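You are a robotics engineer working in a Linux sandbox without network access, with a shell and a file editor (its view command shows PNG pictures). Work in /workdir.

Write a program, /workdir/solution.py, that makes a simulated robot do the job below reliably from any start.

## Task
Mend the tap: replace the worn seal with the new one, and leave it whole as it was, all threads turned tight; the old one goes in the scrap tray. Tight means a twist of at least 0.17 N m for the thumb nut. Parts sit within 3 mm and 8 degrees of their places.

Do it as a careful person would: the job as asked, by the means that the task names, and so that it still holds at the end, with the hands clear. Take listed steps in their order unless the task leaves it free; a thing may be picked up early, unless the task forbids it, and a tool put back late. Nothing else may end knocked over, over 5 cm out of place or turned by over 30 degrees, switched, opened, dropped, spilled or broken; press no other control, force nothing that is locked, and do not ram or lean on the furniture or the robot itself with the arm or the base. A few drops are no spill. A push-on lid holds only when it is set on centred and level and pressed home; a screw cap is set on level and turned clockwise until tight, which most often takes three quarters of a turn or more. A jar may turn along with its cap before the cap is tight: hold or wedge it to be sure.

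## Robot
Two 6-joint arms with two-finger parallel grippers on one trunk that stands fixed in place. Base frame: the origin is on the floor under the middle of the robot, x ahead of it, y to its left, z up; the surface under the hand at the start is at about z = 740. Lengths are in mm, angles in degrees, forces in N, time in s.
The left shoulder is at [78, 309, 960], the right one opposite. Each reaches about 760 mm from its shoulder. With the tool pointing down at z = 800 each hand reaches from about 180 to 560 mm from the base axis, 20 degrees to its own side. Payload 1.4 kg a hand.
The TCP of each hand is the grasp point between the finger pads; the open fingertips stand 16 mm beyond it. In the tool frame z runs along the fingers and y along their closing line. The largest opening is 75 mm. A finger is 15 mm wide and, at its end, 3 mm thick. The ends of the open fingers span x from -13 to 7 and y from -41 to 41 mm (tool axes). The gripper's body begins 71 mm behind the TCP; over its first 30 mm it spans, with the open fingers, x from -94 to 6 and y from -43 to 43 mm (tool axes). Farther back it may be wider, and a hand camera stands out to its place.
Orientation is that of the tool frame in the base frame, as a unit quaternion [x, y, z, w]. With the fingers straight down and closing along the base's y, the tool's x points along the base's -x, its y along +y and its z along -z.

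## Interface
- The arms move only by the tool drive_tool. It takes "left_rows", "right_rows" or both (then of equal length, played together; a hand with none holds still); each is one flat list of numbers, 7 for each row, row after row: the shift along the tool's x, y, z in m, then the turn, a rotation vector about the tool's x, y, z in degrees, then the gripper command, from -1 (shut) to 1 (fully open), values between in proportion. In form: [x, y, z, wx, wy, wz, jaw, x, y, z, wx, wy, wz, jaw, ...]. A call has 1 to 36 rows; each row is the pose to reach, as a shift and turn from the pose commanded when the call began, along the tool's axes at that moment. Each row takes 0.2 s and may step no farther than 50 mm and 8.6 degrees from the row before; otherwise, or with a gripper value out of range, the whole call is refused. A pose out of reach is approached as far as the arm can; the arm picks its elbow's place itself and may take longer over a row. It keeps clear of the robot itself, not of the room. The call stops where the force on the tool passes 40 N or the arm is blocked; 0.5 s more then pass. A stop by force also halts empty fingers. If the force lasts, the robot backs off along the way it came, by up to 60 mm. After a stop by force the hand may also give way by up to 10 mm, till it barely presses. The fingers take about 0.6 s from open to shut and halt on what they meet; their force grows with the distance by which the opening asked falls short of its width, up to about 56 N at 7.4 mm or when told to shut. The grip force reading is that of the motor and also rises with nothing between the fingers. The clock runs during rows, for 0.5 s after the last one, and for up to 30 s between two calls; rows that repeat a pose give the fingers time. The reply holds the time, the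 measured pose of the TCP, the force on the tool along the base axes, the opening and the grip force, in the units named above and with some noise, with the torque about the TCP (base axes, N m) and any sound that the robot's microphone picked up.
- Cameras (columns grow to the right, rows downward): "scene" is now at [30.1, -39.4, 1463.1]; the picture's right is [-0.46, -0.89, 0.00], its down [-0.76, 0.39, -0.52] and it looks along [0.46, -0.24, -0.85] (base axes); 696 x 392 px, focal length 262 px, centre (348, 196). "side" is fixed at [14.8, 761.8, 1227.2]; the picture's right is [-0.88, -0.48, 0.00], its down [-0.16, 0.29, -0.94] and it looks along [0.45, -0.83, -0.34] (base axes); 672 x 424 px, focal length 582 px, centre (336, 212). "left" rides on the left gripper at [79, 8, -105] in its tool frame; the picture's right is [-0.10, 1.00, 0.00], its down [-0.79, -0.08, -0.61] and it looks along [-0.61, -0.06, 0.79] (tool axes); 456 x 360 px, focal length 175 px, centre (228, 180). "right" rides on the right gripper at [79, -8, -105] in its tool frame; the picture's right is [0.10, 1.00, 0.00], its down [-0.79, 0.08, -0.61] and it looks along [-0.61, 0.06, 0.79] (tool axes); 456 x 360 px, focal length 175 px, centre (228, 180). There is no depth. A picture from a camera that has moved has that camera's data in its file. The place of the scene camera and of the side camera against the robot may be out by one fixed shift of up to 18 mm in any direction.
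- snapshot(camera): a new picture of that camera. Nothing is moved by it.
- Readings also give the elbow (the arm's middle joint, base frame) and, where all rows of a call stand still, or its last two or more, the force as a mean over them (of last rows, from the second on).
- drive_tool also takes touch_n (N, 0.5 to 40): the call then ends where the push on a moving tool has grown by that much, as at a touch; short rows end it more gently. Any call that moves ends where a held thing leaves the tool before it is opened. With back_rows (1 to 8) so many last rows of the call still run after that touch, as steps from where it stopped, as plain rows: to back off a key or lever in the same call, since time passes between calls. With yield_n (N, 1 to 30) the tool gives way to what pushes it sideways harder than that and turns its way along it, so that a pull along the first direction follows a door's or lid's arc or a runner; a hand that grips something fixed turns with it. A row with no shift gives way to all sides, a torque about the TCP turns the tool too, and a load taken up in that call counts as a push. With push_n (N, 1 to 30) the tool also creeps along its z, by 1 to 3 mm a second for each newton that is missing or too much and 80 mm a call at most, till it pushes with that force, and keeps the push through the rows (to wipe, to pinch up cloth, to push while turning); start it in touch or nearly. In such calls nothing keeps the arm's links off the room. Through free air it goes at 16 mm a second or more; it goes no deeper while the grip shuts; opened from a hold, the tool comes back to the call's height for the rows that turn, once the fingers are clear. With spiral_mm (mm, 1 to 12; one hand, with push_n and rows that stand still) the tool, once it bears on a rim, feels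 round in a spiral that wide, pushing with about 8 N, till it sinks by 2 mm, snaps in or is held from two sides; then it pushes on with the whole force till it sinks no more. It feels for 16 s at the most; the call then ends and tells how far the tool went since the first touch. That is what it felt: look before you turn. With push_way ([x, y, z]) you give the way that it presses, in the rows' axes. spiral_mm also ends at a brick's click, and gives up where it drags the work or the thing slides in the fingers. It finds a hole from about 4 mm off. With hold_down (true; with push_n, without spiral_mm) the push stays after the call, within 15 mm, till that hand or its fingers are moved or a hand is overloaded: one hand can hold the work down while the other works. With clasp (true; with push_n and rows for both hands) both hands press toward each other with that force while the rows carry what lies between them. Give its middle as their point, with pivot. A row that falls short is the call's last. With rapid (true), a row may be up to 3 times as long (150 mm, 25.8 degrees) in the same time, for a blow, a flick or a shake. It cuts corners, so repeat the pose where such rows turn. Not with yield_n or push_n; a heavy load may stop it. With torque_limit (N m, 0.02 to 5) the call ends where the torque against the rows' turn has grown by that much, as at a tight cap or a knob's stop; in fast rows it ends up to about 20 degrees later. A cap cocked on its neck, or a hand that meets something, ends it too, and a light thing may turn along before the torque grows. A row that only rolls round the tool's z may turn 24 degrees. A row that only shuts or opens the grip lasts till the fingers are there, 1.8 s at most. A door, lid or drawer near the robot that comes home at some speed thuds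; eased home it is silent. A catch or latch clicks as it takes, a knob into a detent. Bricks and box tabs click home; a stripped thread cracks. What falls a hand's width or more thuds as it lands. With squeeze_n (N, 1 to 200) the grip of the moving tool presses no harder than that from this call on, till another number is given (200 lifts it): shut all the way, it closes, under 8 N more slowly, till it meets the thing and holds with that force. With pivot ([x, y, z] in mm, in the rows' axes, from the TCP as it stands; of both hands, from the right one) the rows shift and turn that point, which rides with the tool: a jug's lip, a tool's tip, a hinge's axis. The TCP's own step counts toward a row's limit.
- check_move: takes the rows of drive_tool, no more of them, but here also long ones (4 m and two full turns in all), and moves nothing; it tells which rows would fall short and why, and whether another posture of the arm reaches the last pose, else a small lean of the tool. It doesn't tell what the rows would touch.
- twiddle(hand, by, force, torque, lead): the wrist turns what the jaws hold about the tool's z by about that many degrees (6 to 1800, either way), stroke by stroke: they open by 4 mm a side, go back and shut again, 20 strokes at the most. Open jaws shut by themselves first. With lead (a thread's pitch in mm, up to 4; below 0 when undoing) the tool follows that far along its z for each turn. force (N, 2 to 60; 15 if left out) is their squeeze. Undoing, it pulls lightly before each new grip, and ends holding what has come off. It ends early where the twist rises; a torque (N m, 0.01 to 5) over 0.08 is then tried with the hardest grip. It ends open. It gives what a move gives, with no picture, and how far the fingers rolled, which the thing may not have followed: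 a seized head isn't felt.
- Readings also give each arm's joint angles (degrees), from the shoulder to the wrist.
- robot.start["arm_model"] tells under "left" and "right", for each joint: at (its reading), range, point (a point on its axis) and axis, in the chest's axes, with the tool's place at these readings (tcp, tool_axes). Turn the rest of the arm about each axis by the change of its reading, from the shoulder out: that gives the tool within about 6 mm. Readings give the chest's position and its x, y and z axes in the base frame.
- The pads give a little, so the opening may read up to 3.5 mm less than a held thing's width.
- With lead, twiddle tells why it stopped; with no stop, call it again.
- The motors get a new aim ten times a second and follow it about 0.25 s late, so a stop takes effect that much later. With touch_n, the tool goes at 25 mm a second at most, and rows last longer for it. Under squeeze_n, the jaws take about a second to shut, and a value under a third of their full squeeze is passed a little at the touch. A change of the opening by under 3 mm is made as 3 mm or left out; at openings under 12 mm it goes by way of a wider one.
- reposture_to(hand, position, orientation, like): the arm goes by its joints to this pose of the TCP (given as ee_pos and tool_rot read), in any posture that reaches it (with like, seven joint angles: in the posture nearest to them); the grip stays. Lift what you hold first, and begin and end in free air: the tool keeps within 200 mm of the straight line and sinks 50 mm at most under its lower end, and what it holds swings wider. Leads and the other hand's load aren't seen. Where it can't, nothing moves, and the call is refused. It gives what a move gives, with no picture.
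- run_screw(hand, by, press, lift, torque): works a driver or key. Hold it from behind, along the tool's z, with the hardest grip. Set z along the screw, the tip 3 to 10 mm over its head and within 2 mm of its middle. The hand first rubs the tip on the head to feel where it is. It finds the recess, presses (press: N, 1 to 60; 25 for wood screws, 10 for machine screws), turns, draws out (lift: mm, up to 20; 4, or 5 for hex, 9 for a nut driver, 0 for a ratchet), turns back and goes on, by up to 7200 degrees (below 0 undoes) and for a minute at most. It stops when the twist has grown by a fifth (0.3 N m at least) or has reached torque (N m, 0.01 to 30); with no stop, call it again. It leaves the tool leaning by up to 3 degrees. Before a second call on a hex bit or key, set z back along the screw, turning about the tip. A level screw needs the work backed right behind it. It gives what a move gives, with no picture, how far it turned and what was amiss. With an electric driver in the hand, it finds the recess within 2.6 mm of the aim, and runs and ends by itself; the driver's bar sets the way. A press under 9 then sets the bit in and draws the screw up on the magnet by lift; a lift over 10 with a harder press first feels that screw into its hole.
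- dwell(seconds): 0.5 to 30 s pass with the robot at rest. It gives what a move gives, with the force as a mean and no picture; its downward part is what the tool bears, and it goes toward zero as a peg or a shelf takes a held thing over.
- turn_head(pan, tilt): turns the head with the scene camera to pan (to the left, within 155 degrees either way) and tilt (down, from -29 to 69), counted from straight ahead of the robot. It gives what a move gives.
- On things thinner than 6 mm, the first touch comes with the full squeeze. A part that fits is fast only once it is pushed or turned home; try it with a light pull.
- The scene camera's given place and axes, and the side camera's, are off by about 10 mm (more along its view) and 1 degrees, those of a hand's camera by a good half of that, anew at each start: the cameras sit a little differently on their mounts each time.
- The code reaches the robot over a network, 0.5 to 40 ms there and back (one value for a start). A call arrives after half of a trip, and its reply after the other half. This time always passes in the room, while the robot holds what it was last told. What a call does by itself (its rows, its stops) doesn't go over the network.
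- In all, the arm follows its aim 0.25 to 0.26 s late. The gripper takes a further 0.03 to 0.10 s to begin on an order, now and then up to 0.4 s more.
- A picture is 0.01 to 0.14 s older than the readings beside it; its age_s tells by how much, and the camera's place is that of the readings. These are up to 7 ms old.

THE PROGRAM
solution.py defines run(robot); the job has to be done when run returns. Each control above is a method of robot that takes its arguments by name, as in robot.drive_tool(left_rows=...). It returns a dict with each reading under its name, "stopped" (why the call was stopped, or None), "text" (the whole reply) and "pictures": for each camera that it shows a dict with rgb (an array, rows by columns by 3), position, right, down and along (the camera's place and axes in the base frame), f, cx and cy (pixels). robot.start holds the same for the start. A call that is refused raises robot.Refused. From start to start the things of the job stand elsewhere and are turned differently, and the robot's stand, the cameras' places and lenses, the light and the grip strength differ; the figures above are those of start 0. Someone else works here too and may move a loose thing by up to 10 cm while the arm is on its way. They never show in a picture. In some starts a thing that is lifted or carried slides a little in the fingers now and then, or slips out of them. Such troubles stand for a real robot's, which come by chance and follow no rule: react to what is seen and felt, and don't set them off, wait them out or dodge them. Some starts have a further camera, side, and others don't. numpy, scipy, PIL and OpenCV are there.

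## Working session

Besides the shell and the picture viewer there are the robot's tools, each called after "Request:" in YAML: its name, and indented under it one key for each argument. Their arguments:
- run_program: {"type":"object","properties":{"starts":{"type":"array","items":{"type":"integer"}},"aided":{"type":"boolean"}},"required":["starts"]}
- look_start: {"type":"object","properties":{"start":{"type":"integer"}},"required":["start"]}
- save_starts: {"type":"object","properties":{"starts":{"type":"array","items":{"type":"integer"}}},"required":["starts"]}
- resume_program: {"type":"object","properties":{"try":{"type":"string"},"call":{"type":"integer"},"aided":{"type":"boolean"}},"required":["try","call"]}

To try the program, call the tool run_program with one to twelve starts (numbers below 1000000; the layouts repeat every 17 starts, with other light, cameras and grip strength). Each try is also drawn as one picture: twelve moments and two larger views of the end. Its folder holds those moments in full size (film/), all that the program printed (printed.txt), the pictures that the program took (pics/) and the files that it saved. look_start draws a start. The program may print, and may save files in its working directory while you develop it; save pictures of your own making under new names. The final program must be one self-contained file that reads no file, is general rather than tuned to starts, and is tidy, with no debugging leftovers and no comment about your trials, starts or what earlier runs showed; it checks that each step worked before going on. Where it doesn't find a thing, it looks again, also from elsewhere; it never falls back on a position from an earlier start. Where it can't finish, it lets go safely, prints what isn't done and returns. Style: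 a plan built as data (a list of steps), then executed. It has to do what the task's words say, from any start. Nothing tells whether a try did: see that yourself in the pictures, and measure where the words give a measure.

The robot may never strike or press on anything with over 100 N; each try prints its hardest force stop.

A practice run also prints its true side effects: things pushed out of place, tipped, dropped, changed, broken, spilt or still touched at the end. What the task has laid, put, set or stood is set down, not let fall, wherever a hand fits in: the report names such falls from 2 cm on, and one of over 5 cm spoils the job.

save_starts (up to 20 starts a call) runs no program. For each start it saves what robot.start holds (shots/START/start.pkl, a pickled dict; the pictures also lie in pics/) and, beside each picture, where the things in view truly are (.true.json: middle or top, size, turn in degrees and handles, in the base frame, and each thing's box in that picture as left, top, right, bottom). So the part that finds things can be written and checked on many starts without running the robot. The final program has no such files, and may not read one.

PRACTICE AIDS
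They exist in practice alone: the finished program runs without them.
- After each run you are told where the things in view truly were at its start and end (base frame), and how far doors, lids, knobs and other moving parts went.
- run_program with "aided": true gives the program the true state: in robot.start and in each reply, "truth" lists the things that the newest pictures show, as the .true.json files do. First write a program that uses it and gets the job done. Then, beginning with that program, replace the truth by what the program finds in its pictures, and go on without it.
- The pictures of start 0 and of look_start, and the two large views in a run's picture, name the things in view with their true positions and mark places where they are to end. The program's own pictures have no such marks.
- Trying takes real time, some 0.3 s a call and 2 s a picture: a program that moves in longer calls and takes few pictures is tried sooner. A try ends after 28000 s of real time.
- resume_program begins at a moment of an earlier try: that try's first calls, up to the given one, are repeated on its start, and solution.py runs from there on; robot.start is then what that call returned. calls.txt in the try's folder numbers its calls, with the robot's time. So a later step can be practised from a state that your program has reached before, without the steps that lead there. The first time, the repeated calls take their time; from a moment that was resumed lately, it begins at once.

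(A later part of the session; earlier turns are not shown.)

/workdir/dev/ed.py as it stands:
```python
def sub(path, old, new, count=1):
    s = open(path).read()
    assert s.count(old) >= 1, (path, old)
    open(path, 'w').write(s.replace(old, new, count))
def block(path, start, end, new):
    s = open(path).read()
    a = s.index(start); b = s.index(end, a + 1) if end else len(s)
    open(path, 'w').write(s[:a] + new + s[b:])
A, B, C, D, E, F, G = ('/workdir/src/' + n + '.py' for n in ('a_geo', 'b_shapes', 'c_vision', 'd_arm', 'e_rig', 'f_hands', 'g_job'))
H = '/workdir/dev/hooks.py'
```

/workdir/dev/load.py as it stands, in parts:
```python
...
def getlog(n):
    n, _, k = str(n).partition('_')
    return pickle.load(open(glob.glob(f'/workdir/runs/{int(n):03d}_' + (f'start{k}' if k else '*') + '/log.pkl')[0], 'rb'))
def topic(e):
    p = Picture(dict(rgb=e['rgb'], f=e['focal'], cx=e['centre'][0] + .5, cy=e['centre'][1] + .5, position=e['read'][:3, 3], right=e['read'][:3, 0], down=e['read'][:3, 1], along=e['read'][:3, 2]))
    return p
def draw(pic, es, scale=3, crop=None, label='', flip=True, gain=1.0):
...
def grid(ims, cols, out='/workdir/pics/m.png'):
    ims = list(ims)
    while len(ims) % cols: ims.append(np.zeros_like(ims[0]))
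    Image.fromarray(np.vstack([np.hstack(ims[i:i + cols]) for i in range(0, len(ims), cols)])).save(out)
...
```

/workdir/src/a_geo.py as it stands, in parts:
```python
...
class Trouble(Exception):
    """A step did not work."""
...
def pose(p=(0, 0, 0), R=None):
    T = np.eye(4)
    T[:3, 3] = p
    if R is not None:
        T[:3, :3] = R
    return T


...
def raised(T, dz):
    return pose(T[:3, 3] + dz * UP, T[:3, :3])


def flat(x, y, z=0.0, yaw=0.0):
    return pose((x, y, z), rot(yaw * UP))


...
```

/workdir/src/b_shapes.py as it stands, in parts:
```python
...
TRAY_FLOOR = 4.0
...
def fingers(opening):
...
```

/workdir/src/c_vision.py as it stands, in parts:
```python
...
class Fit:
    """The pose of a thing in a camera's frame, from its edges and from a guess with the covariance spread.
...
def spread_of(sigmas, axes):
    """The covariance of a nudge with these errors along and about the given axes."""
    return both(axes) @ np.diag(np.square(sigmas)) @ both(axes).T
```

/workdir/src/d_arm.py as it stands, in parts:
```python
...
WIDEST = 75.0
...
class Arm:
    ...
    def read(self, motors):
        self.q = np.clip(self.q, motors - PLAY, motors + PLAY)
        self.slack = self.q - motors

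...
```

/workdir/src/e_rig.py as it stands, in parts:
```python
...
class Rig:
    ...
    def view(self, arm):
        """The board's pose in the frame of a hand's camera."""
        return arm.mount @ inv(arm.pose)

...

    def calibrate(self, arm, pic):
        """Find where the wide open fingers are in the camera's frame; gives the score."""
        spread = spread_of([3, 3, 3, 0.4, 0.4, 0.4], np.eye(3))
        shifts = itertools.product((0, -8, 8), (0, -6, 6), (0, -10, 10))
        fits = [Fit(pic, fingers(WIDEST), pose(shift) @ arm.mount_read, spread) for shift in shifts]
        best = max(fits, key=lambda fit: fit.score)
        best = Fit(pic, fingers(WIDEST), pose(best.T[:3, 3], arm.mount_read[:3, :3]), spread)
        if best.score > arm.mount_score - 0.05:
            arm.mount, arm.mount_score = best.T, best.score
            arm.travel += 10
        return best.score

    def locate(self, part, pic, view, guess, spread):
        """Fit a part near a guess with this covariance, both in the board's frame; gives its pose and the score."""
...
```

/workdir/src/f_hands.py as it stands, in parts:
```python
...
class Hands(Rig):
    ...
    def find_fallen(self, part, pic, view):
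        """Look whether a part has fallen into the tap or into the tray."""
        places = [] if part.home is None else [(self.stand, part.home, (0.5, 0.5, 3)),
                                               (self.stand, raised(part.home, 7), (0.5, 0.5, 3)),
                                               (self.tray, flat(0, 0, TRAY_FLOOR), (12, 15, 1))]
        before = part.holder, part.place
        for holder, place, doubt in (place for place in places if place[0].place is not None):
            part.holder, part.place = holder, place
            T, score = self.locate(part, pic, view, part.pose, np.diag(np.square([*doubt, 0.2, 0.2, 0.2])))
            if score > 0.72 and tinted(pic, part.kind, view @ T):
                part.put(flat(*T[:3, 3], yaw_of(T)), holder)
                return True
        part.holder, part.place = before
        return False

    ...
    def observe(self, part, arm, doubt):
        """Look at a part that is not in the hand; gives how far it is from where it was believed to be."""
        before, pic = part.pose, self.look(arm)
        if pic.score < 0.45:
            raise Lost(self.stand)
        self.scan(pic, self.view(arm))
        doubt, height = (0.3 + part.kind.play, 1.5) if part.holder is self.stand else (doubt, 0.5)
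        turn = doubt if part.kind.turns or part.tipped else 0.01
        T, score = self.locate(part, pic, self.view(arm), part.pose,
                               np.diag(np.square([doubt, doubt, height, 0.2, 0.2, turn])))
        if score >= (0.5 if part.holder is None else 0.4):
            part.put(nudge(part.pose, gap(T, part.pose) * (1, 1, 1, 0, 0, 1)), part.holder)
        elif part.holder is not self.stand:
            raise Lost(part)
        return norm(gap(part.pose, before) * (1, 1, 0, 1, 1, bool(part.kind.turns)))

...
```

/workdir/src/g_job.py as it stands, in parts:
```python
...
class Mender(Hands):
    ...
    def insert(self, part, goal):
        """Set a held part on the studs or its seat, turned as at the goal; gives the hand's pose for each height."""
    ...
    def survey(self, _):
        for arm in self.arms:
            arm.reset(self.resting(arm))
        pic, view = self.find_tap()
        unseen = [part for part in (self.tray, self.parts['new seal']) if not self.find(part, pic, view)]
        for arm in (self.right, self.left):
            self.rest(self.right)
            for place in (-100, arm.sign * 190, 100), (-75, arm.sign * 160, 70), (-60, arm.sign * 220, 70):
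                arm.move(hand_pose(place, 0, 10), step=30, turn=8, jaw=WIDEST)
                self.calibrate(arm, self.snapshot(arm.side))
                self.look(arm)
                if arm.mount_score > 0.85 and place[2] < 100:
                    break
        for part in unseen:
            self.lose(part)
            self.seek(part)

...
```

View /workdir/pics/m.png

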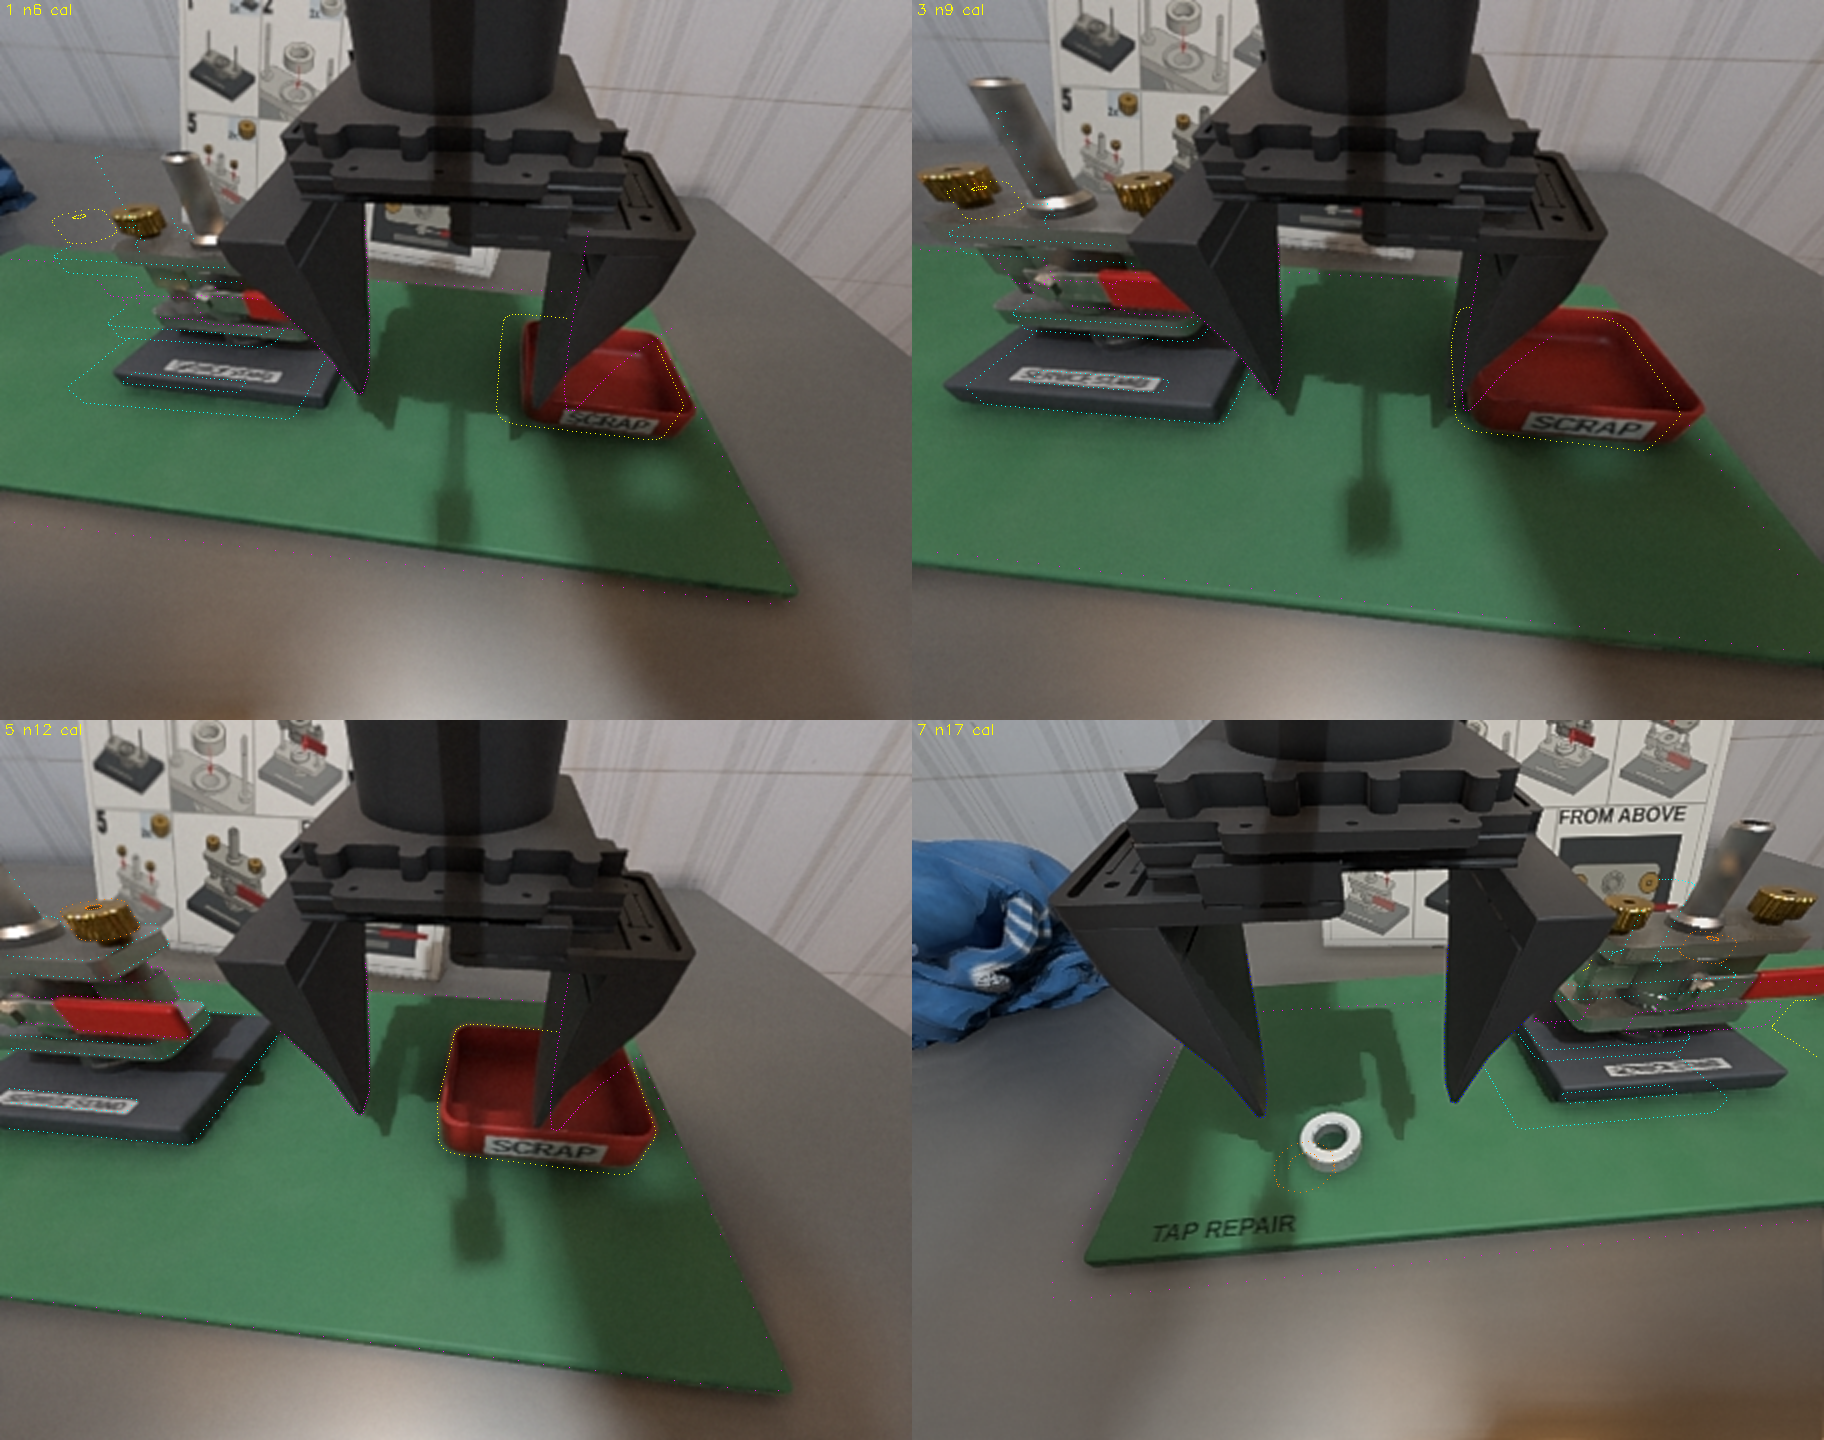

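```bash
cd /workdir/dev && cat > t50.py <<'E'
from load import *
import time
from multiprocessing import Pool
def one(d):
    log = pickle.load(open(d + '/log.pkl', 'rb')); out = []
    S = pickle.load(open(d + '/ck_0.pkl', 'rb'))
    for i, e in enumerate(log):
        if e['tag'] != 'cal': continue
        pic = topic(e); read = S['arms'][e['side']]['mount_read']
        t = time.time()
        spread = spread_of([3, 3, 3, 0.4, 0.4, 0.4], np.eye(3))
        shifts = itertools.product((0, -8, 8), (0, -6, 6), (0, -10, 10, -20, 20))
        fits = [Fit(pic, fingers(WIDEST), pose(shift) @ read, spread) for shift in shifts]
        best = max(fits, key=lambda fit: fit.score)
        for _ in range(2):
            best = Fit(pic, fingers(WIDEST), pose(best.T[:3, 3], read[:3, :3]), spread)
        out.append(f"{d[-12:]} {i} {e['side'][0]} old {(e['mount'][:3, 3] - read[:3, 3]).round(1)} new {(best.T[:3, 3] - read[:3, 3]).round(1)} {best.score:.2f} {time.time() - t:.1f}s")
    return out
with Pool(os.cpu_count()) as p:
    for o in p.map(one, sorted(glob.glob('/workdir/runs/028_start*'))): print('\n'.join(o))
E
nproc; OMP_NUM_THREADS=1 python3 t50.py
```

```text
2
028_start129 1 r old [-3.1 -1.3 -0.4] new [ 3.3 -3.9 25.1] 0.73 1.8s
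028_start129 3 r old [-0.5 -2.6 10.4] new [ 3.3 -3.9 25. ] 0.71 1.8s
028_start129 5 r old [-0.5 -2.5  9.9] new [ 3.5 -4.  25.5] 0.78 1.7s
028_start129 7 l old [ 4.1  2.6 -1.8] new [ 4.1  2.6 -1.8] 0.97 1.7s
028_start129 9 l old [ 4.1  2.6 -1.8] new [ 4.1  2.6 -1.8] 0.94 1.7s
028_start130 1 r old [-4.   7.8 -3.6] new [-4.   7.8 -3.6] 0.91 1.8s
028_start130 3 r old [-4.   7.8 -3.6] new [-4.   7.8 -3.5] 0.92 1.7s
028_start130 5 l old [-0.8 -3.  -0.4] new [-0.8 -3.  -0.4] 0.99 1.6s
028_start130 7 l old [-0.8 -3.  -0.4] new [-0.8 -3.  -0.4] 0.96 1.7s
028_start131 1 r old [ -1.3  -4.3 -16.3] new [ -1.3  -4.3 -16.3] 0.84 1.7s
028_start131 3 r old [ -1.3  -4.3 -16.3] new [ -1.4  -4.2 -16.4] 0.79 1.7s
028_start131 5 r old [ -1.3  -4.3 -16.3] new [ -1.3  -4.3 -16.4] 0.78 1.6s
028_start131 7 l old [ 0.5 -0.4  3.1] new [ 0.5 -0.4  3.1] 1.00 1.7s
028_start131 9 l old [ 0.5 -0.5  3.2] new [ 0.5 -0.5  3.3] 0.99 1.6s
028_start132 1 r old [  3.7   3.4 -12.4] new [  3.7   3.4 -12.4] 0.87 1.7s
028_start132 3 r old [  3.7   3.4 -12.4] new [  3.7   3.3 -12.1] 0.75 1.6s
028_start132 5 l old [-4.4  0.7  5.3] new [-4.4  0.7  5.3] 0.94 1.6s
028_start132 7 l old [-4.4  0.7  5.4] new [-4.4  0.7  5.4] 0.93 1.7s
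028_start133 1 r old [ 2.8 -2.  -6.6] new [ 2.8 -2.  -6.6] 0.91 1.8s
028_start133 3 r old [ 2.8 -2.  -6.6] new [ 2.9 -2.1 -6.2] 0.83 1.7s
028_start133 5 l old [ 1.9 -4.3 -8.3] new [ 1.9 -4.3 -8.3] 0.98 1.8s
028_start133 7 l old [ 1.9 -4.4 -8.2] new [ 1.9 -4.4 -8.2] 0.93 1.7s
028_start134 1 r old [ -6.6  -6.5 -11.6] new [ -6.6  -6.5 -11.6] 0.94 1.7s
028_start134 3 r old [ -6.6  -6.5 -11.6] new [ -6.6  -6.7 -11.2] 0.86 1.7s
028_start134 5 l old [-1.6 -5.  -4.9] new [-1.6 -5.  -4.9] 0.95 1.7s
028_start134 7 l old [-1.5 -5.  -4.9] new [-1.5 -5.  -4.9] 0.93 1.6s
028_start135 1 r old [ 2.2 -0.9 -5.5] new [ 2.2 -0.9 -5.5] 0.83 1.7s
028_start135 3 r old [ 2.4 -1.1 -4.7] new [ 2.4 -1.1 -4.7] 0.82 1.6s
028_start135 5 r old [ 2.2 -0.8 -5.4] new [ 2.2 -0.8 -5.5] 0.83 1.7s
028_start135 7 l old [ 1.3 -2.2 -6.2] new [ 1.3 -2.2 -6.2] 0.95 1.7s
028_start135 9 l old [ 1.3 -2.2 -6.2] new [ 1.3 -2.2 -6.2] 0.93 1.7s
028_start136 1 r old [ 12.6   3.6 -11.8] new [ 12.6   3.6 -11.8] 0.76 1.7s
028_start136 3 r old [ 12.5   3.7 -12.3] new [ 12.5   3.8 -12.3] 0.73 1.6s
028_start136 5 r old [ 12.5   3.7 -12.3] new [ 12.5   3.7 -12.3] 0.80 1.6s
028_start136 7 l old [  3.8  -1.4 -10.7] new [  3.8  -1.4 -10.7] 0.81 1.8s
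028_start136 9 l old [  3.8  -1.4 -10.7] new [  3.8  -1.4 -10.7] 0.75 1.6s
028_start136 11 l old [  3.8  -1.4 -10.7] new [  3.8  -1.4 -10.7] 0.83 1.7s
028_start137 1 r old [ 3.9 -1.9 -2. ] new [ 3.9 -1.9 -2. ] 0.88 1.8s
028_start137 3 r old [ 3.9 -1.8 -2. ] new [ 3.9 -1.8 -2. ] 0.85 1.7s
028_start137 5 r old [ 4.  -1.8 -1.9] new [ 4.  -1.8 -1.9] 0.90 1.6s
028_start137 7 l old [-3.3 -5.2 -9.6] new [-3.3 -5.2 -9.6] 0.93 1.8s
028_start137 9 l old [-3.3 -5.3 -9.4] new [-3.3 -5.3 -9.4] 0.91 1.6s
028_start138 1 r old [ 0.  -6.3 -3.8] new [ 0.  -6.3 -3.8] 0.97 1.7s
028_start138 3 r old [ 0.  -6.3 -3.8] new [ 0.1 -6.5 -3.4] 0.86 1.8s
028_start138 5 l old [-1.9 -0.1  6.7] new [-1.9 -0.1  6.7] 0.98 1.6s
028_start138 7 l old [-1.9 -0.1  6.8] new [-1.9 -0.1  6.8] 0.99 1.7s
028_start139 1 r old [-7.   0.3 -1. ] new [-7.   0.3 -1. ] 0.93 1.8s
028_start139 3 r old [-7.   0.3 -1. ] new [-7.   0.2 -0.8] 0.81 1.6s
028_start139 5 l old [-1.7  0.9 -7.8] new [-1.7  0.9 -7.8] 0.97 1.7s
028_start139 7 l old [-1.7  0.8 -7.7] new [-1.7  0.8 -7.7] 0.94 1.8s
028_start140 1 r old [-0.9 -3.  -5.8] new [-0.9 -3.  -5.9] 0.92 1.9s
028_start140 3 r old [-0.9 -3.  -5.8] new [-0.8 -3.3 -5.3] 0.77 1.7s
028_start140 5 l old [-4.  -0.6  5.4] new [-4.  -0.7  5.4] 0.98 1.8s
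028_start140 7 l old [-4.  -0.6  5.4] new [-3.9 -0.6  5.4] 0.88 1.8s
```

```bash
cd /workdir && sed -n 371,386p runs/028_start133/printed.txt | cut -c1-170; echo; sed -n 548,562p runs/028_start136/printed.txt | cut -c1-170; sed -n 404,419p runs/028_start136/printed.txt | cut -c1-170; echo; sed -n 554,564p runs/028_start139/printed.txt | cut -c1-170; echo; sed -n 579,592p runs/028_start135/printed.txt | cut -c1-170;  sed -n 680,690p runs/028_start135/printed.txt | cut -c1-170
```

```text
[291 592s] FOUND worn seal [  23.75 -145.69    0.  ] lean 0 None true-est [-0.8  0.7  0. ] yaw -35 tilt 0
[291 592s] RECOVERED the right hand was stopped: forced drop
[291 592s] PLAN worn seal ('right', 'yaw', 0, 'tilt', 20, 'goal', array([  -1.25, -268.11,    4.  ]), -2, 'hand yaw', -2)
[292 606s]    move r [  23. -146.   85.] miss [-0.4  0.  -1.3  0.1  0.1 -0.3] F [ 8.9  2.5 -1. ] load 0.0 q3 98
[293 606s] look#53 r jump [ 0.6  1.2 -0.9] b0.94/54 s0.89/298 stand [0.  0.8 0.5]
[293 606s]    worn seal [  23.6 -145.6   -0.1] [-0. -0.  0.] moved [-0.2  0.1 -0.1] score 0.94 true-est [-0.6  0.6  0.1] yaw -35 tilt 0
[293 606s]    right nut [ -91.4 -181.7    0.1] [ -0.    0.  -67.7] moved [-0. -0. -0.] score 0.0 true-est [ 1.4  1.7 -0.1] yaw -62 tilt 0
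[293 606s] SEARCH scan right nut False 0.0 
[293 606s]    worn seal [  30.6 -144.9    0. ] [0. 0. 0.] moved [6.8 0.7 0. ] score 0.51 true-est [-7.6 -0.1 -0. ] yaw -35 tilt 0
[294 609s]    move r [  30. -145.   26.] miss [-1.4 -1.  -1.   0.1  0.5 -0.1] F [-1.8  0.6  3.5] load 0.0 q3 101
[295 609s] look#54 r jump [0.2 0.6 0.9] b0.97/38 s0.92/159 stand [0.1 0.9 0.5]
[295 609s]    right nut [ -91.4 -181.7    0.1] [ -0.    0.  -67.7] moved [-0. -0. -0.] score 0.0 true-est [ 1.4  1.7 -0.1] yaw -62 tilt 0
[295 609s] SEARCH scan right nut False 0.0 
[295 609s]    worn seal [  31.7 -144.7    0.1] [-0.  0.  0.] moved [1.1 0.2 0.1] score 0.4 true-est [-8.7 -0.3 -0.1] yaw -35 tilt 0
scrap the worn seal: the worn seal is not where it was
[296 614s]    move r [  29. -145.  176.] miss [-0.6 -1.7 -0.5 -0.1  0.2 -0. ] F [-0.9  0.  -4.3] load 0.0 q3 82

[445 854s]    move l [ -5.  -0. 120.] miss [ 1.  -0.8 -0.3  0.2  0.3 -0. ] F [ 1.4 -1.6 -2.8] load 0.0 q3 54
[446 861s]    move l [-173.  427.  219.] miss [ 0.4 -0.4  1.2  0.7 -1.2  0.2] F [6.1 0.6 2.6] load 0.0 q3 110
[447 867s]    move r [  57. -107.   86.] miss [-0.3 -1.5 -0.   0.   0.  -0.3] F [-10.9  -3.9  -0.5] load 0.0 q3 73
[448 867s] look#93 r jump [-0.2  1.5  2.4] b0.90/70 s0.72/177 b0.97/70 s0.74/169 b0.97/70 s0.75/169 stand [-0.1 -0.4  0.1]
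[448 867s]    flange [  57.2 -108.1    0.2] [  0.   -0.  167.3] moved [-0.2 -0.7  0.2] score 0.54 true-est [-5.2 -2.9 11.8] yaw -8 tilt 12
[449 871s]    move r [  57. -108.   72.] miss [-0.   0.  -1.9  0.1  0.2 -0.1] F [ 2.1 -0.2  2.9] load 0.0 q3 75
[450 871s] look#94 r jump [ 0.5 -0.1 -0.7] b0.98/60 s0.77/143 stand [-0.  -0.4  0.1]
[450 871s]    flange [  57.6 -107.8    0.3] [  0.  -0. 167.] moved [0.4 0.3 0.1] score 0.55 true-est [-5.6 -3.2 11.7] yaw -8 tilt 12
[451 873s]    move r [  58. -108.   42.] miss [ 1.1 -0.6 -0.2  0.2 -0.1  0.1] F [1.4 0.6 2.3] load 0.0 q3 78
[452 873s] look#95 r jump [-1.  -0.2 -0.6] b0.98/43 s0.85/121 stand [ 0.1 -0.4  0.1]
[452 873s]    right nut [ -93.2 -180.2   -0. ] [  0.    0.  -70.9] moved [-0.  0. -0.] score 0.0 true-est [0.2 1.2 0. ] yaw -63 tilt 0
[452 873s] SEARCH scan right nut False 0.0 
[452 873s]    flange [  58.6 -108.4    0.4] [  0.   0. 166.] moved [ 1.  -0.6  0.1] score 0.44 true-est [-6.6 -2.6 11.6] yaw -8 tilt 12
mount the flange: the flange is not where it was
[453 878s]    move r [  58. -109.  171.] miss [ 0.9 -0.4  0.1 -0.1 -0.1 -0.1] F [ 0.9  0.2 -3.6] load 0.0 q3 58
[329 691s]    move r [ 0. -1. 58.] miss [-0.6  0.6  3.7  0.1  0.   0.1] F [-6.  -5.3  5.7] load 0 q3 73
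[330 692s]    move r [ 0. -1. 58.] miss [-0.8  0.3  3.1 -0.1  0.1  0.1] F [-7.7 -6.   8.9] load -3 q3 73
[331 694s]    move r [ 0. -1. 58.] miss [-1.  -0.3  2.4 -0.2  0.2  0.1] F [-6.9 -4.7 14.1] load -6 q3 73
[332 695s]    move r [ 0. -1. 58.] miss [-0.4 -0.8  0.4 -0.7  0.3 -0. ] F [-7.  -3.6 18.6] load -9 q3 73
[333 696s]    move r [ 0. -1. 58.] miss [-1.1 -0.8 -0.7 -0.8  0.4  0. ] F [ 1.7  0.9 17.1] load -12 q3 73
[334 697s]    move r [ 0. -1. 58.] miss [-1.3 -0.8 -1.1 -0.9  0.4  0. ] F [ 0.6  1.5 20.6] load -15 q3 73
[335 699s]    move r [ 0. -1. 58.] miss [-1.5 -1.5 -1.9 -1.1  0.5 -0. ] F [-4.3  0.7 23.7] load -18 q3 73
[336 699s] look#66 r jump [1.3 2.1 4.1] b0.98/66 s0.83/369 stand [-0.  -0.1  0.1]
[336 699s]    new seal [-0.4  0.4 46.1] [-0.4  0.3 21.2] moved [-0.1 -0.  -0.1] score 0.8 true-est [ 0.3 -0.4  0.9] yaw 192 tilt 1
[336 699s]    new seal [-0.4  0.  46.2] [ 0.1  0.1 21.2] moved [-0.1 -0.3  0.1] score 0.84 true-est [ 0.4 -0.   0.8] yaw 192 tilt 1
[338 701s]    grip 52 51.7 0.1 shift [0.8 1.6 3.2]
[339 703s]    move r [ 1.  1. 76.] miss [-1.2 -0.6 -5.3 -0.3  0.5  0. ] F [-1.2  0.2 -5.4] load 0.0 q3 71
[340 703s] look#67 r jump [-0.9 -1.4 -3.6] b1.00/70 s0.83/392 stand [-0.1 -0.1  0.1]
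[340 703s]    new seal [-0.2 -0.1 46.5] [ 0.  -0.  21.1] moved [-0.1 -0.  -0.2] score 0.68 true-est [0.2 0.1 0.5] yaw 192 tilt 1
mount the new seal: the new seal is not where it was
[341 706s]    move r [ -1.  -1. 177.] miss [ 0.6  0.3 -1.6 -0.1  0.1  0. ] F [-10.3  -5.   -3. ] load 0.0 q3 50

[451 839s] FOUND flange [ 77.44 188.79  25.67] lean 106 None true-est [-0.  -0.4 -1.7] yaw 119 tilt 106
[451 839s] RECOVERED the left hand was stopped: forced drop
[451 839s] RIGHTING flange 106 None
[451 839s] PLAN flange ('left', 'yaw', -42, 'tilt', 25, 'goal', array([-0.78, -0.18, 84.  ]), -179, 'hand yaw', 49)
[451 839s] PLAN flange ('right', 'yaw', -18, 'tilt', 25, 'goal', array([-0.78, -0.18, 84.  ]), -179, 'hand yaw', 73)
[451 839s] PLAN flange ('right', 'yaw', -19, 'tilt', 25, 'goal', array([-0.78, -0.18, 84.  ]), 1, 'hand yaw', 72)
[451 839s] PLAN flange ('right', 'yaw', -19, 'tilt', 25, 'goal', array([-0.78, -0.18, 84.  ]), -179, 'hand yaw', 72)
[451 839s] PLAN flange ('right', 'yaw', -20, 'tilt', 25, 'goal', array([-0.78, -0.18, 84.  ]), 1, 'hand yaw', 71)
[451 839s] RIGHTING flange 106 None
mount the flange: the flange is out of reach
[452 866s]    move l [ 88. 167. 174.] miss [ 1.2 -0.9  0.1  0.1 -0.4  0. ] F [-7.   2.5 -1.7] load 0.0 q3 47

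mount the flange: the left hand was stopped: forced drop
[433 833s]    move l [  6.  -2. 139.] miss [-1.9 -0.8  0.1 -0.   0.3  0.1] F [-9.8  4.8 -2.3] load 0.0 q3 74
[434 833s] look#97 l jump [-1.2  0.   1.1] b0.96/81 s0.85/219 f0.45/216 stand [-1.3  1.4  1.9]
[434 833s]    flange [-1.5  1.4 82.6] [ 0.  -0.   1.9] moved [-0.2 -0.  -1.4] score 0.27 true-est [ 0.5 10.6 22.4] yaw 2 tilt 0
[434 833s]    flange [-1.3  1.5 90.6] [-0.   0.   1.9] moved [ 0.   0.1 -0.4] score 0.31 true-est [ 0.3 10.5 14.4] yaw 2 tilt 0
[434 833s]    flange [  -7.9 -257.2    3.7] [ 0.  0. -0.] moved [-8.4  9.3 -0.2] score 0.61 true-est [  6.9 269.2 101.3] yaw 2 tilt 0
[434 833s] SEARCH find flange (array([ 98.1, -35.5,   0. ]), 'lean', 0, 'to', 0) 0.63 true-est [-99.1  47.5 105. ] yaw 2 tilt 0
[435 840s]    move l [ 98. -35.  85.] miss [ 0.5  1.2 -2.4  0.  -0.   0.1] F [ 1.2 -1.5  2.8] load 0.0 q3 65
[436 840s] look#98 l jump [-1.3 -1.5 -1.9] b1.00/49 s0.58/81 b1.00/49 s0.57/80 b1.00/49 s0.57/80 stand [-1.3  1.3  2. ]
[436 840s]    flange [ 98.8 -35.4   0.1] [ 0.  -0.  61.5] moved [0.7 0.1 0.1] score 0.16 true-est [-99.8  47.4 104.9] yaw 2 tilt 0
[436 840s] SEARCH scan flange (array([ 46.4, 126.5,   0. ]), 'lean', 0, 'to', 0) 0.22 true-est [ -47.4 -114.5  105. ] yaw 2 tilt 0
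[437 844s]    move l [ 97. -36.  90.] miss [0.1 0.8 1.4 0.1 0.1 0.2] F [-1.7  0.1 -4.2] load 0.0 q3 63
[438 850s]    move l [ 98. -35.  85.] miss [-0.9  1.3 -2.5  0.1  0.2 -0.1] F [-4.7  1.1  2.1] load 0.0 q3 64
[439 850s] look#99 l jump [ 2.6  3.  -1.8] b0.61/67 s0.77/119 b0.61/67 s0.75/122 b0.61/67 s0.79/121 stand [-1.3  1.3  2. ]
[460 946s]    flange [-2.5  0.5 91. ] [ 0.  -0.   1.8] moved [ 0. -0.  0.] score 0.0 true-est [ 1.5 11.5 14. ] yaw 2 tilt 0
[460 946s]    flange [  10.8 -266.     4. ] [-0. -0. -0.] moved [10.2  0.5  0.1] score 0.46 true-est [-11.8 278.  101. ] yaw 2 tilt 0
[460 946s] SEARCH find flange False 0.0 
[461 948s]    move l [-84. 128. 102.] miss [ 1.   0.1  1.2 -0.1 -0.   0.1] F [ 0.5 -0.5 -3.4] load 0.0 q3 118
[462 951s]    move l [-80.   0. 146.] miss [-0.9  1.3 -0.3 -0.1  0.2  0.2] F [-6.   6.  -3.1] load 0.0 q3 97
[463 951s] look#108 l jump [-0.5 -1.6 -2.3] b0.98/86 s0.96/260 f0.41/168 stand [-2.3  0.9  1.8]
[463 951s]    flange [-2.3  1.2 83.2] [-0.   0.   1.8] moved [ 0.   0.2 -0.8] score 0.41 true-est [ 1.3 10.8 21.8] yaw 2 tilt 0
[463 951s]    flange [-2.3  1.  92.2] [0.  0.  1.8] moved [0.1 0.1 1.2] score 0.4 true-est [ 1.2 11.  12.8] yaw 2 tilt 0
[463 951s]    flange [   6.4 -258.1    3.9] [-0.  0. -0.] moved [ 5.9  8.4 -0. ] score 0.85 true-est [ -7.4 270.1 101.1] yaw 2 tilt 0
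[463 951s] FOUND flange [   6.39 -258.09    3.86] lean 0 tray true-est [ -7.4 270.1 101.1] yaw 2 tilt 0
[463 951s] RECOVERED the left hand was stopped: forced drop
```

```bash
cd /workdir/dev && cat > t51.py <<'E'
from load import *
ims = []
for run, n in [('28_133', 297), ('28_136', 243), ('28_139', 451), ('28_135', 430), ('28_134', 253), ('28_132', 255), ('28_140', 400), ('28_131', 384), ('28_130', 270)]:
    log = getlog(run); i = min(range(len(log)), key=lambda i: abs(log[i]['n'] - n) + 99 * (log[i]['side'] == 'scene')); e = log[i]
    ims.append(draw(topic(e), [], 2, (68, 40, 388, 260), f"{run} {i} n{e['n']} {e['tag']}"))
grid(ims, 3)
E
python3 t51.py
```

```text
(no output)
```

View /workdir/pics/m.png

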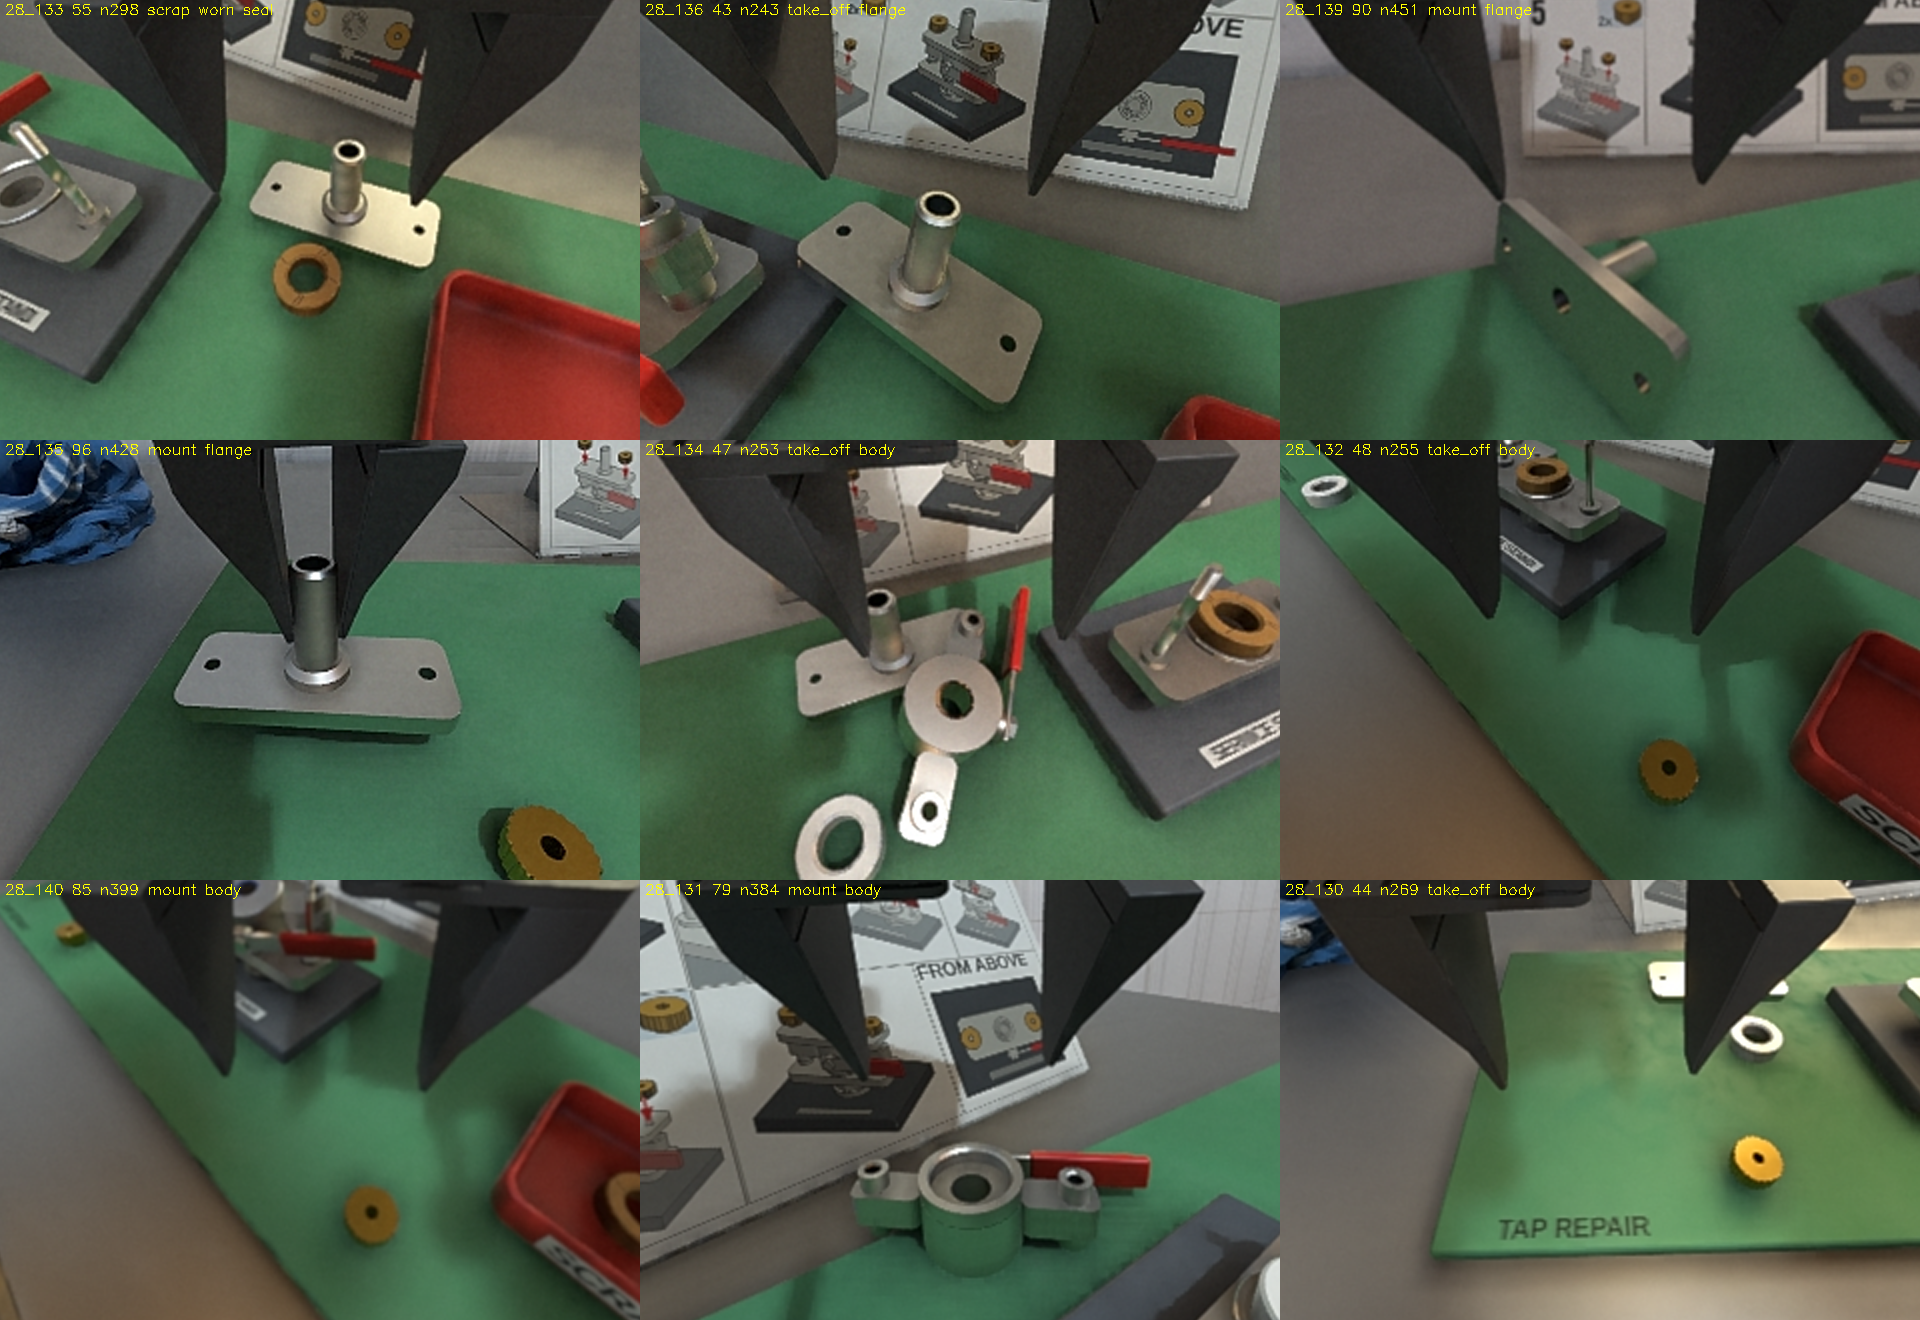

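```bash
cd /workdir && cp -r src src_028 && python3 - <<'E'
import sys; sys.path.insert(0,'dev')
from ed import *
block(E, "    def calibrate(self", "        if best.score > arm.mount_score", '''    def calibrate(self, arm, pic):
        """Find where the wide open fingers are in the camera's frame; gives the score."""
        spread, fits = spread_of([3, 3, 3, 0.4, 0.4, 0.4], np.eye(3)), []
        for shift in sorted(itertools.product(range(-16, 17, 8), range(-12, 13, 6), range(-30, 31, 10)), key=norm):
            fits.append(Fit(pic, fingers(WIDEST), pose(shift) @ arm.mount_read, spread))
            best = max(fits, key=lambda fit: fit.score)
            if len(fits) >= 27 and best.score > 0.7:
                break
        for _ in range(2):
            best = Fit(pic, fingers(WIDEST), pose(best.T[:3, 3], arm.mount_read[:3, :3]), spread)
''')
sub(G, """                if arm.mount_score > 0.85 and place[2] < 100:
                    break
""", """                if arm.mount_score > 0.85 and place[2] < 100:
                    break
            if arm.mount_score < 0.55:
                raise Trouble(f'the {arm.side} camera does not make out the fingers')
""")
block(F, "        T, score = self.locate(part, pic, self.view(arm), part.pose,\n                               np.diag", "        if score >= (0.5 if part.holder is None", '''        spread = np.diag(np.square([doubt, doubt, height, 0.2, 0.2, turn]))
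        T, score = self.locate(part, pic, self.view(arm), part.pose, spread)
        if score < 0.8 and doubt > 2:
            near = self.locate(part, pic, self.view(arm), part.pose, np.minimum(spread, 2))
            T, score = max((T, score), near, key=lambda fit: fit[1])
''')
sub(F, """        places = [] if part.home is None else [(self.stand, part.home, (0.5, 0.5, 3)),
                                               (self.stand, raised(part.home, 7), (0.5, 0.5, 3)),
                                               (self.tray, flat(0, 0, TRAY_FLOOR), (12, 15, 1))]
""", """        places = [(self.stand, raised(part.home, z), (0.5, 0.5, 3)) for z in (0, 7) if part.home is not None]
        places += [(self.tray, flat(0, 0, TRAY_FLOOR), (12, 15, 1))] * bool(part.kind.tint)
""")
E
cat dev/t45.py; cat dev/t24.py; cat dev/t42.py | head -60
```

```text
# confirm() on the last picture of each mount step; agree() on views of the empty seat and of the seated seal
from t15 import *
for d in sorted(glob.glob('/workdir/runs/02[45]_start*')):
    run = d.split('/')[-1].replace('start', '')[1:]; log = getlog(run); out = []
    for name in ('new seal', 'body', 'flange'):
        idx = [i for i, e in enumerate(log) if e['tag'] == 'mount ' + name]
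        if not idx or idx[-1] == len(log) - 1: continue
        e = log[idx[-1]]; m = rig_of(e, int(run[3:])); p = m.parts[name]; pic, view = topic(e), e['view']
        p.put(m.stand.pose @ flat(0, 0, p.home[2, 3] + 0.7, yaw_of(inv(m.stand.pose) @ p.pose)), m.stand); m.look = lambda a: pic
        off = norm(gap(sweep(pic, p.solids, view, p.pose, 25, m.things(view, p))[1], p.pose)[:2])
        try: m.confirm(p, getattr(m, e['side'])); out.append(f'{name} {m.seated(p)} {off:.1f}')
        except Lost: out.append(f'{name} LOST {off:.1f}')
    print(run, *out)
# righting planner: chains of regrasps, with the way across checked
from t15 import *
rng = np.random.default_rng(1)
for run in sys.argv[1:]:
    log = getlog(run); e = [e for e in log if e['tag'] == 'take_off flange'][0]
    for name, rest in (('right nut', 1), ('right nut', 2), ('right nut', 3), ('new seal', 1), ('flange', 1)):
        outs = []; t0 = time.time(); n = 0
        for trial in range(4):
            m = rig_of(e, int(run[3:])); p = m.parts[name]; out = ''
            for a in m.arms:
                a.q = a.joints(inv(m.board) @ m.resting(a))
                def follow(*paths, a=a, **k):
                    for p_ in paths:
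                        if len(p_): a.q = p_[-1]
                a.follow = follow
            site = m.spots(p, (rng.uniform(-90, 90), rng.uniform(-200, 200)))[0][:3, 3]
            p.put(p.kind.lying(site, rot(rng.uniform(0, 360) * UP) @ rot(p.kind.rests[rest])), None)
            for k in range(4):
                if not p.tipped: break
                r = m.plan_righting(p); n += 1
                if not r: out += f' None@{p.pose[:2, 3].round()}'; break
                arm, hold, goal = r
                out += f' {arm.side[0]}{180 - lean_of(p.pose @ hold):.0f}/{180 - lean_of(goal @ hold):.0f}>{lean_of(goal):.0f}'
                try:
                    m.hover(arm, raised(p.pose @ hold, 40), p.kind.gape); arm.move(p.pose @ hold); p.put(p.pose, arm); arm.move(raised(arm.pose, 24))
                    m.hover(arm, raised(goal, 20) @ hold); arm.move(goal @ hold)
                except Trouble as t: out += ' ' + str(t); break
                rests = norm(np.array(p.kind.rests)); to = rests[np.abs(rests - lean_of(goal)).argmin()]
                axis = np.cross(UP, goal[:3, 2]); axis /= max(norm(axis), 1e-9)
                p.put(p.kind.lying(apply(goal, p.kind.points.mean(0)) * (1, 1, 0), rot(axis * (to - lean_of(goal))) @ goal[:3, :3]), None)
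                arm.move(raised(arm.pose, 30))
            outs.append(out)
        print(run, name, norm(p.kind.rests[rest]), outs, f'{(time.time() - t0) / max(n, 1):.1f}s', flush=True)
# vision replay of an unaided run from its saved pictures
from load import *
import json
def data(d, n):
    f = glob.glob(f'/workdir/runs/{d}/pics/{n:03d}_*.png')[0]; j = json.load(open(f[:-4] + '.json')); j['rgb'] = np.array(Image.open(f).convert('RGB')); return j, f[:-4].split('_')[-1]
class R:
    def __init__(s, start): s.start = start
    def snapshot(s, camera): return {'pictures': {camera: s.next}}
def setup(d, side, cal):
    k = d.split('start')[1]; m = Mender(R(pickle.load(open(f'/workdir/shots/{k}/start.pkl', 'rb'))))
    tr = {t['name']: t for f in glob.glob(f'/workdir/shots/{k}/pics/*.true.json') for t in (lambda j: j['things'] if isinstance(j, dict) else j)(json.load(open(f)))}
    c = np.array(tr['green parts board']['centre']); m.state[12:16] = c[0], c[1], 752, 0; m.tray.place = flat(0, -265)
    m.parts['new seal'].put(flat(*(np.array(tr['new seal']['centre']) - c)[:2]), None)
    for a in m.arms: a.q = a.joints(inv(m.board) @ m.resting(a))
    arm = getattr(m, side)
    def at(n, opening=None):
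        m.robot.next = data(d, n)[0]; q0 = arm.q.copy()
        arm.read(arm.inverse(Picture(m.robot.next).read @ arm.mount_read, arm.q)[0]); arm.travel += np.abs(arm.q - q0)
        if opening: arm.opening = opening
    for n in cal:
        at(n); m.calibrate(arm, Picture(m.robot.next)); at(n + 1); m.look(arm)
    return m, arm, at
def loud(m):
    f = m.locate
    def g(part, pic, view, guess, spread):
        T, s = f(part, pic, view, guess, spread); print('     ', part.name, T[:3, 3].round(1), 'moved', gap(T, guess).round(1), 'score', round(s, 2), 'pic', round(pic.score, 2)); g.last = pic, view, T; return T, s
    m.locate = g
if __name__ == '__main__':
    m, arm, at = setup('026_start126', 'left', [17, 21]); loud(m)
    for n in 26, 29, 33: at(n, 34); m.look(arm)
    P = m.parts
    for name, T in ('left nut', flat(-89, 178)), ('right nut', flat(-90, -178)), ('flange', flat(73, -148)), ('body', flat(0, 165, 0, 0)), ('worn seal', flat(0, -265, 4)): P[name].put(T, None)
    s = P['new seal']
    for n in 341, 343, 346: print(n); at(n, 52); m.observe(s, arm, 4)
    at(355, 35.5); m.look(arm); s.put(s.pose, arm); s.place[1, 3] -= apply(s.place, s.kind.point)[1]; print(355); m.inspect(s, 0)
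    for n in 358, 361, 365, 369, 379, 381, 383: print(n); at(n); m.inspect(s); print('  ->', s.pose[:3, 3], 'in hand', s.place[:3, 3], 'hand', arm.pose[:3, 3], m.state[16:])
    s.put(flat(0, 0, 46.7), m.stand); at(387, 52); print(387); m.observe(s, arm, 1); print(s.pose[:3, 3], m.seated(s))
    pic, view, T = m.locate.last
    for d in 2, 4, 6, 9: m.locate(s, pic, view, flat(0, 0, 47), np.diag(np.square([d, d, 1.5, 1, 1, 0.01])))
    m.locate(s, pic, view, flat(6, -6, 49), np.diag(np.square([2, 2, 1, 2, 2, 0.01])))
    print(sweep(pic, s.solids, view, flat(0, 0, 46), 1, m.things(view, s))[0], [(a, b[:3, 3]) for a, b in [sweep(pic, s.solids, view, flat(0, 0, 48), 20, m.things(view, s))]])
```

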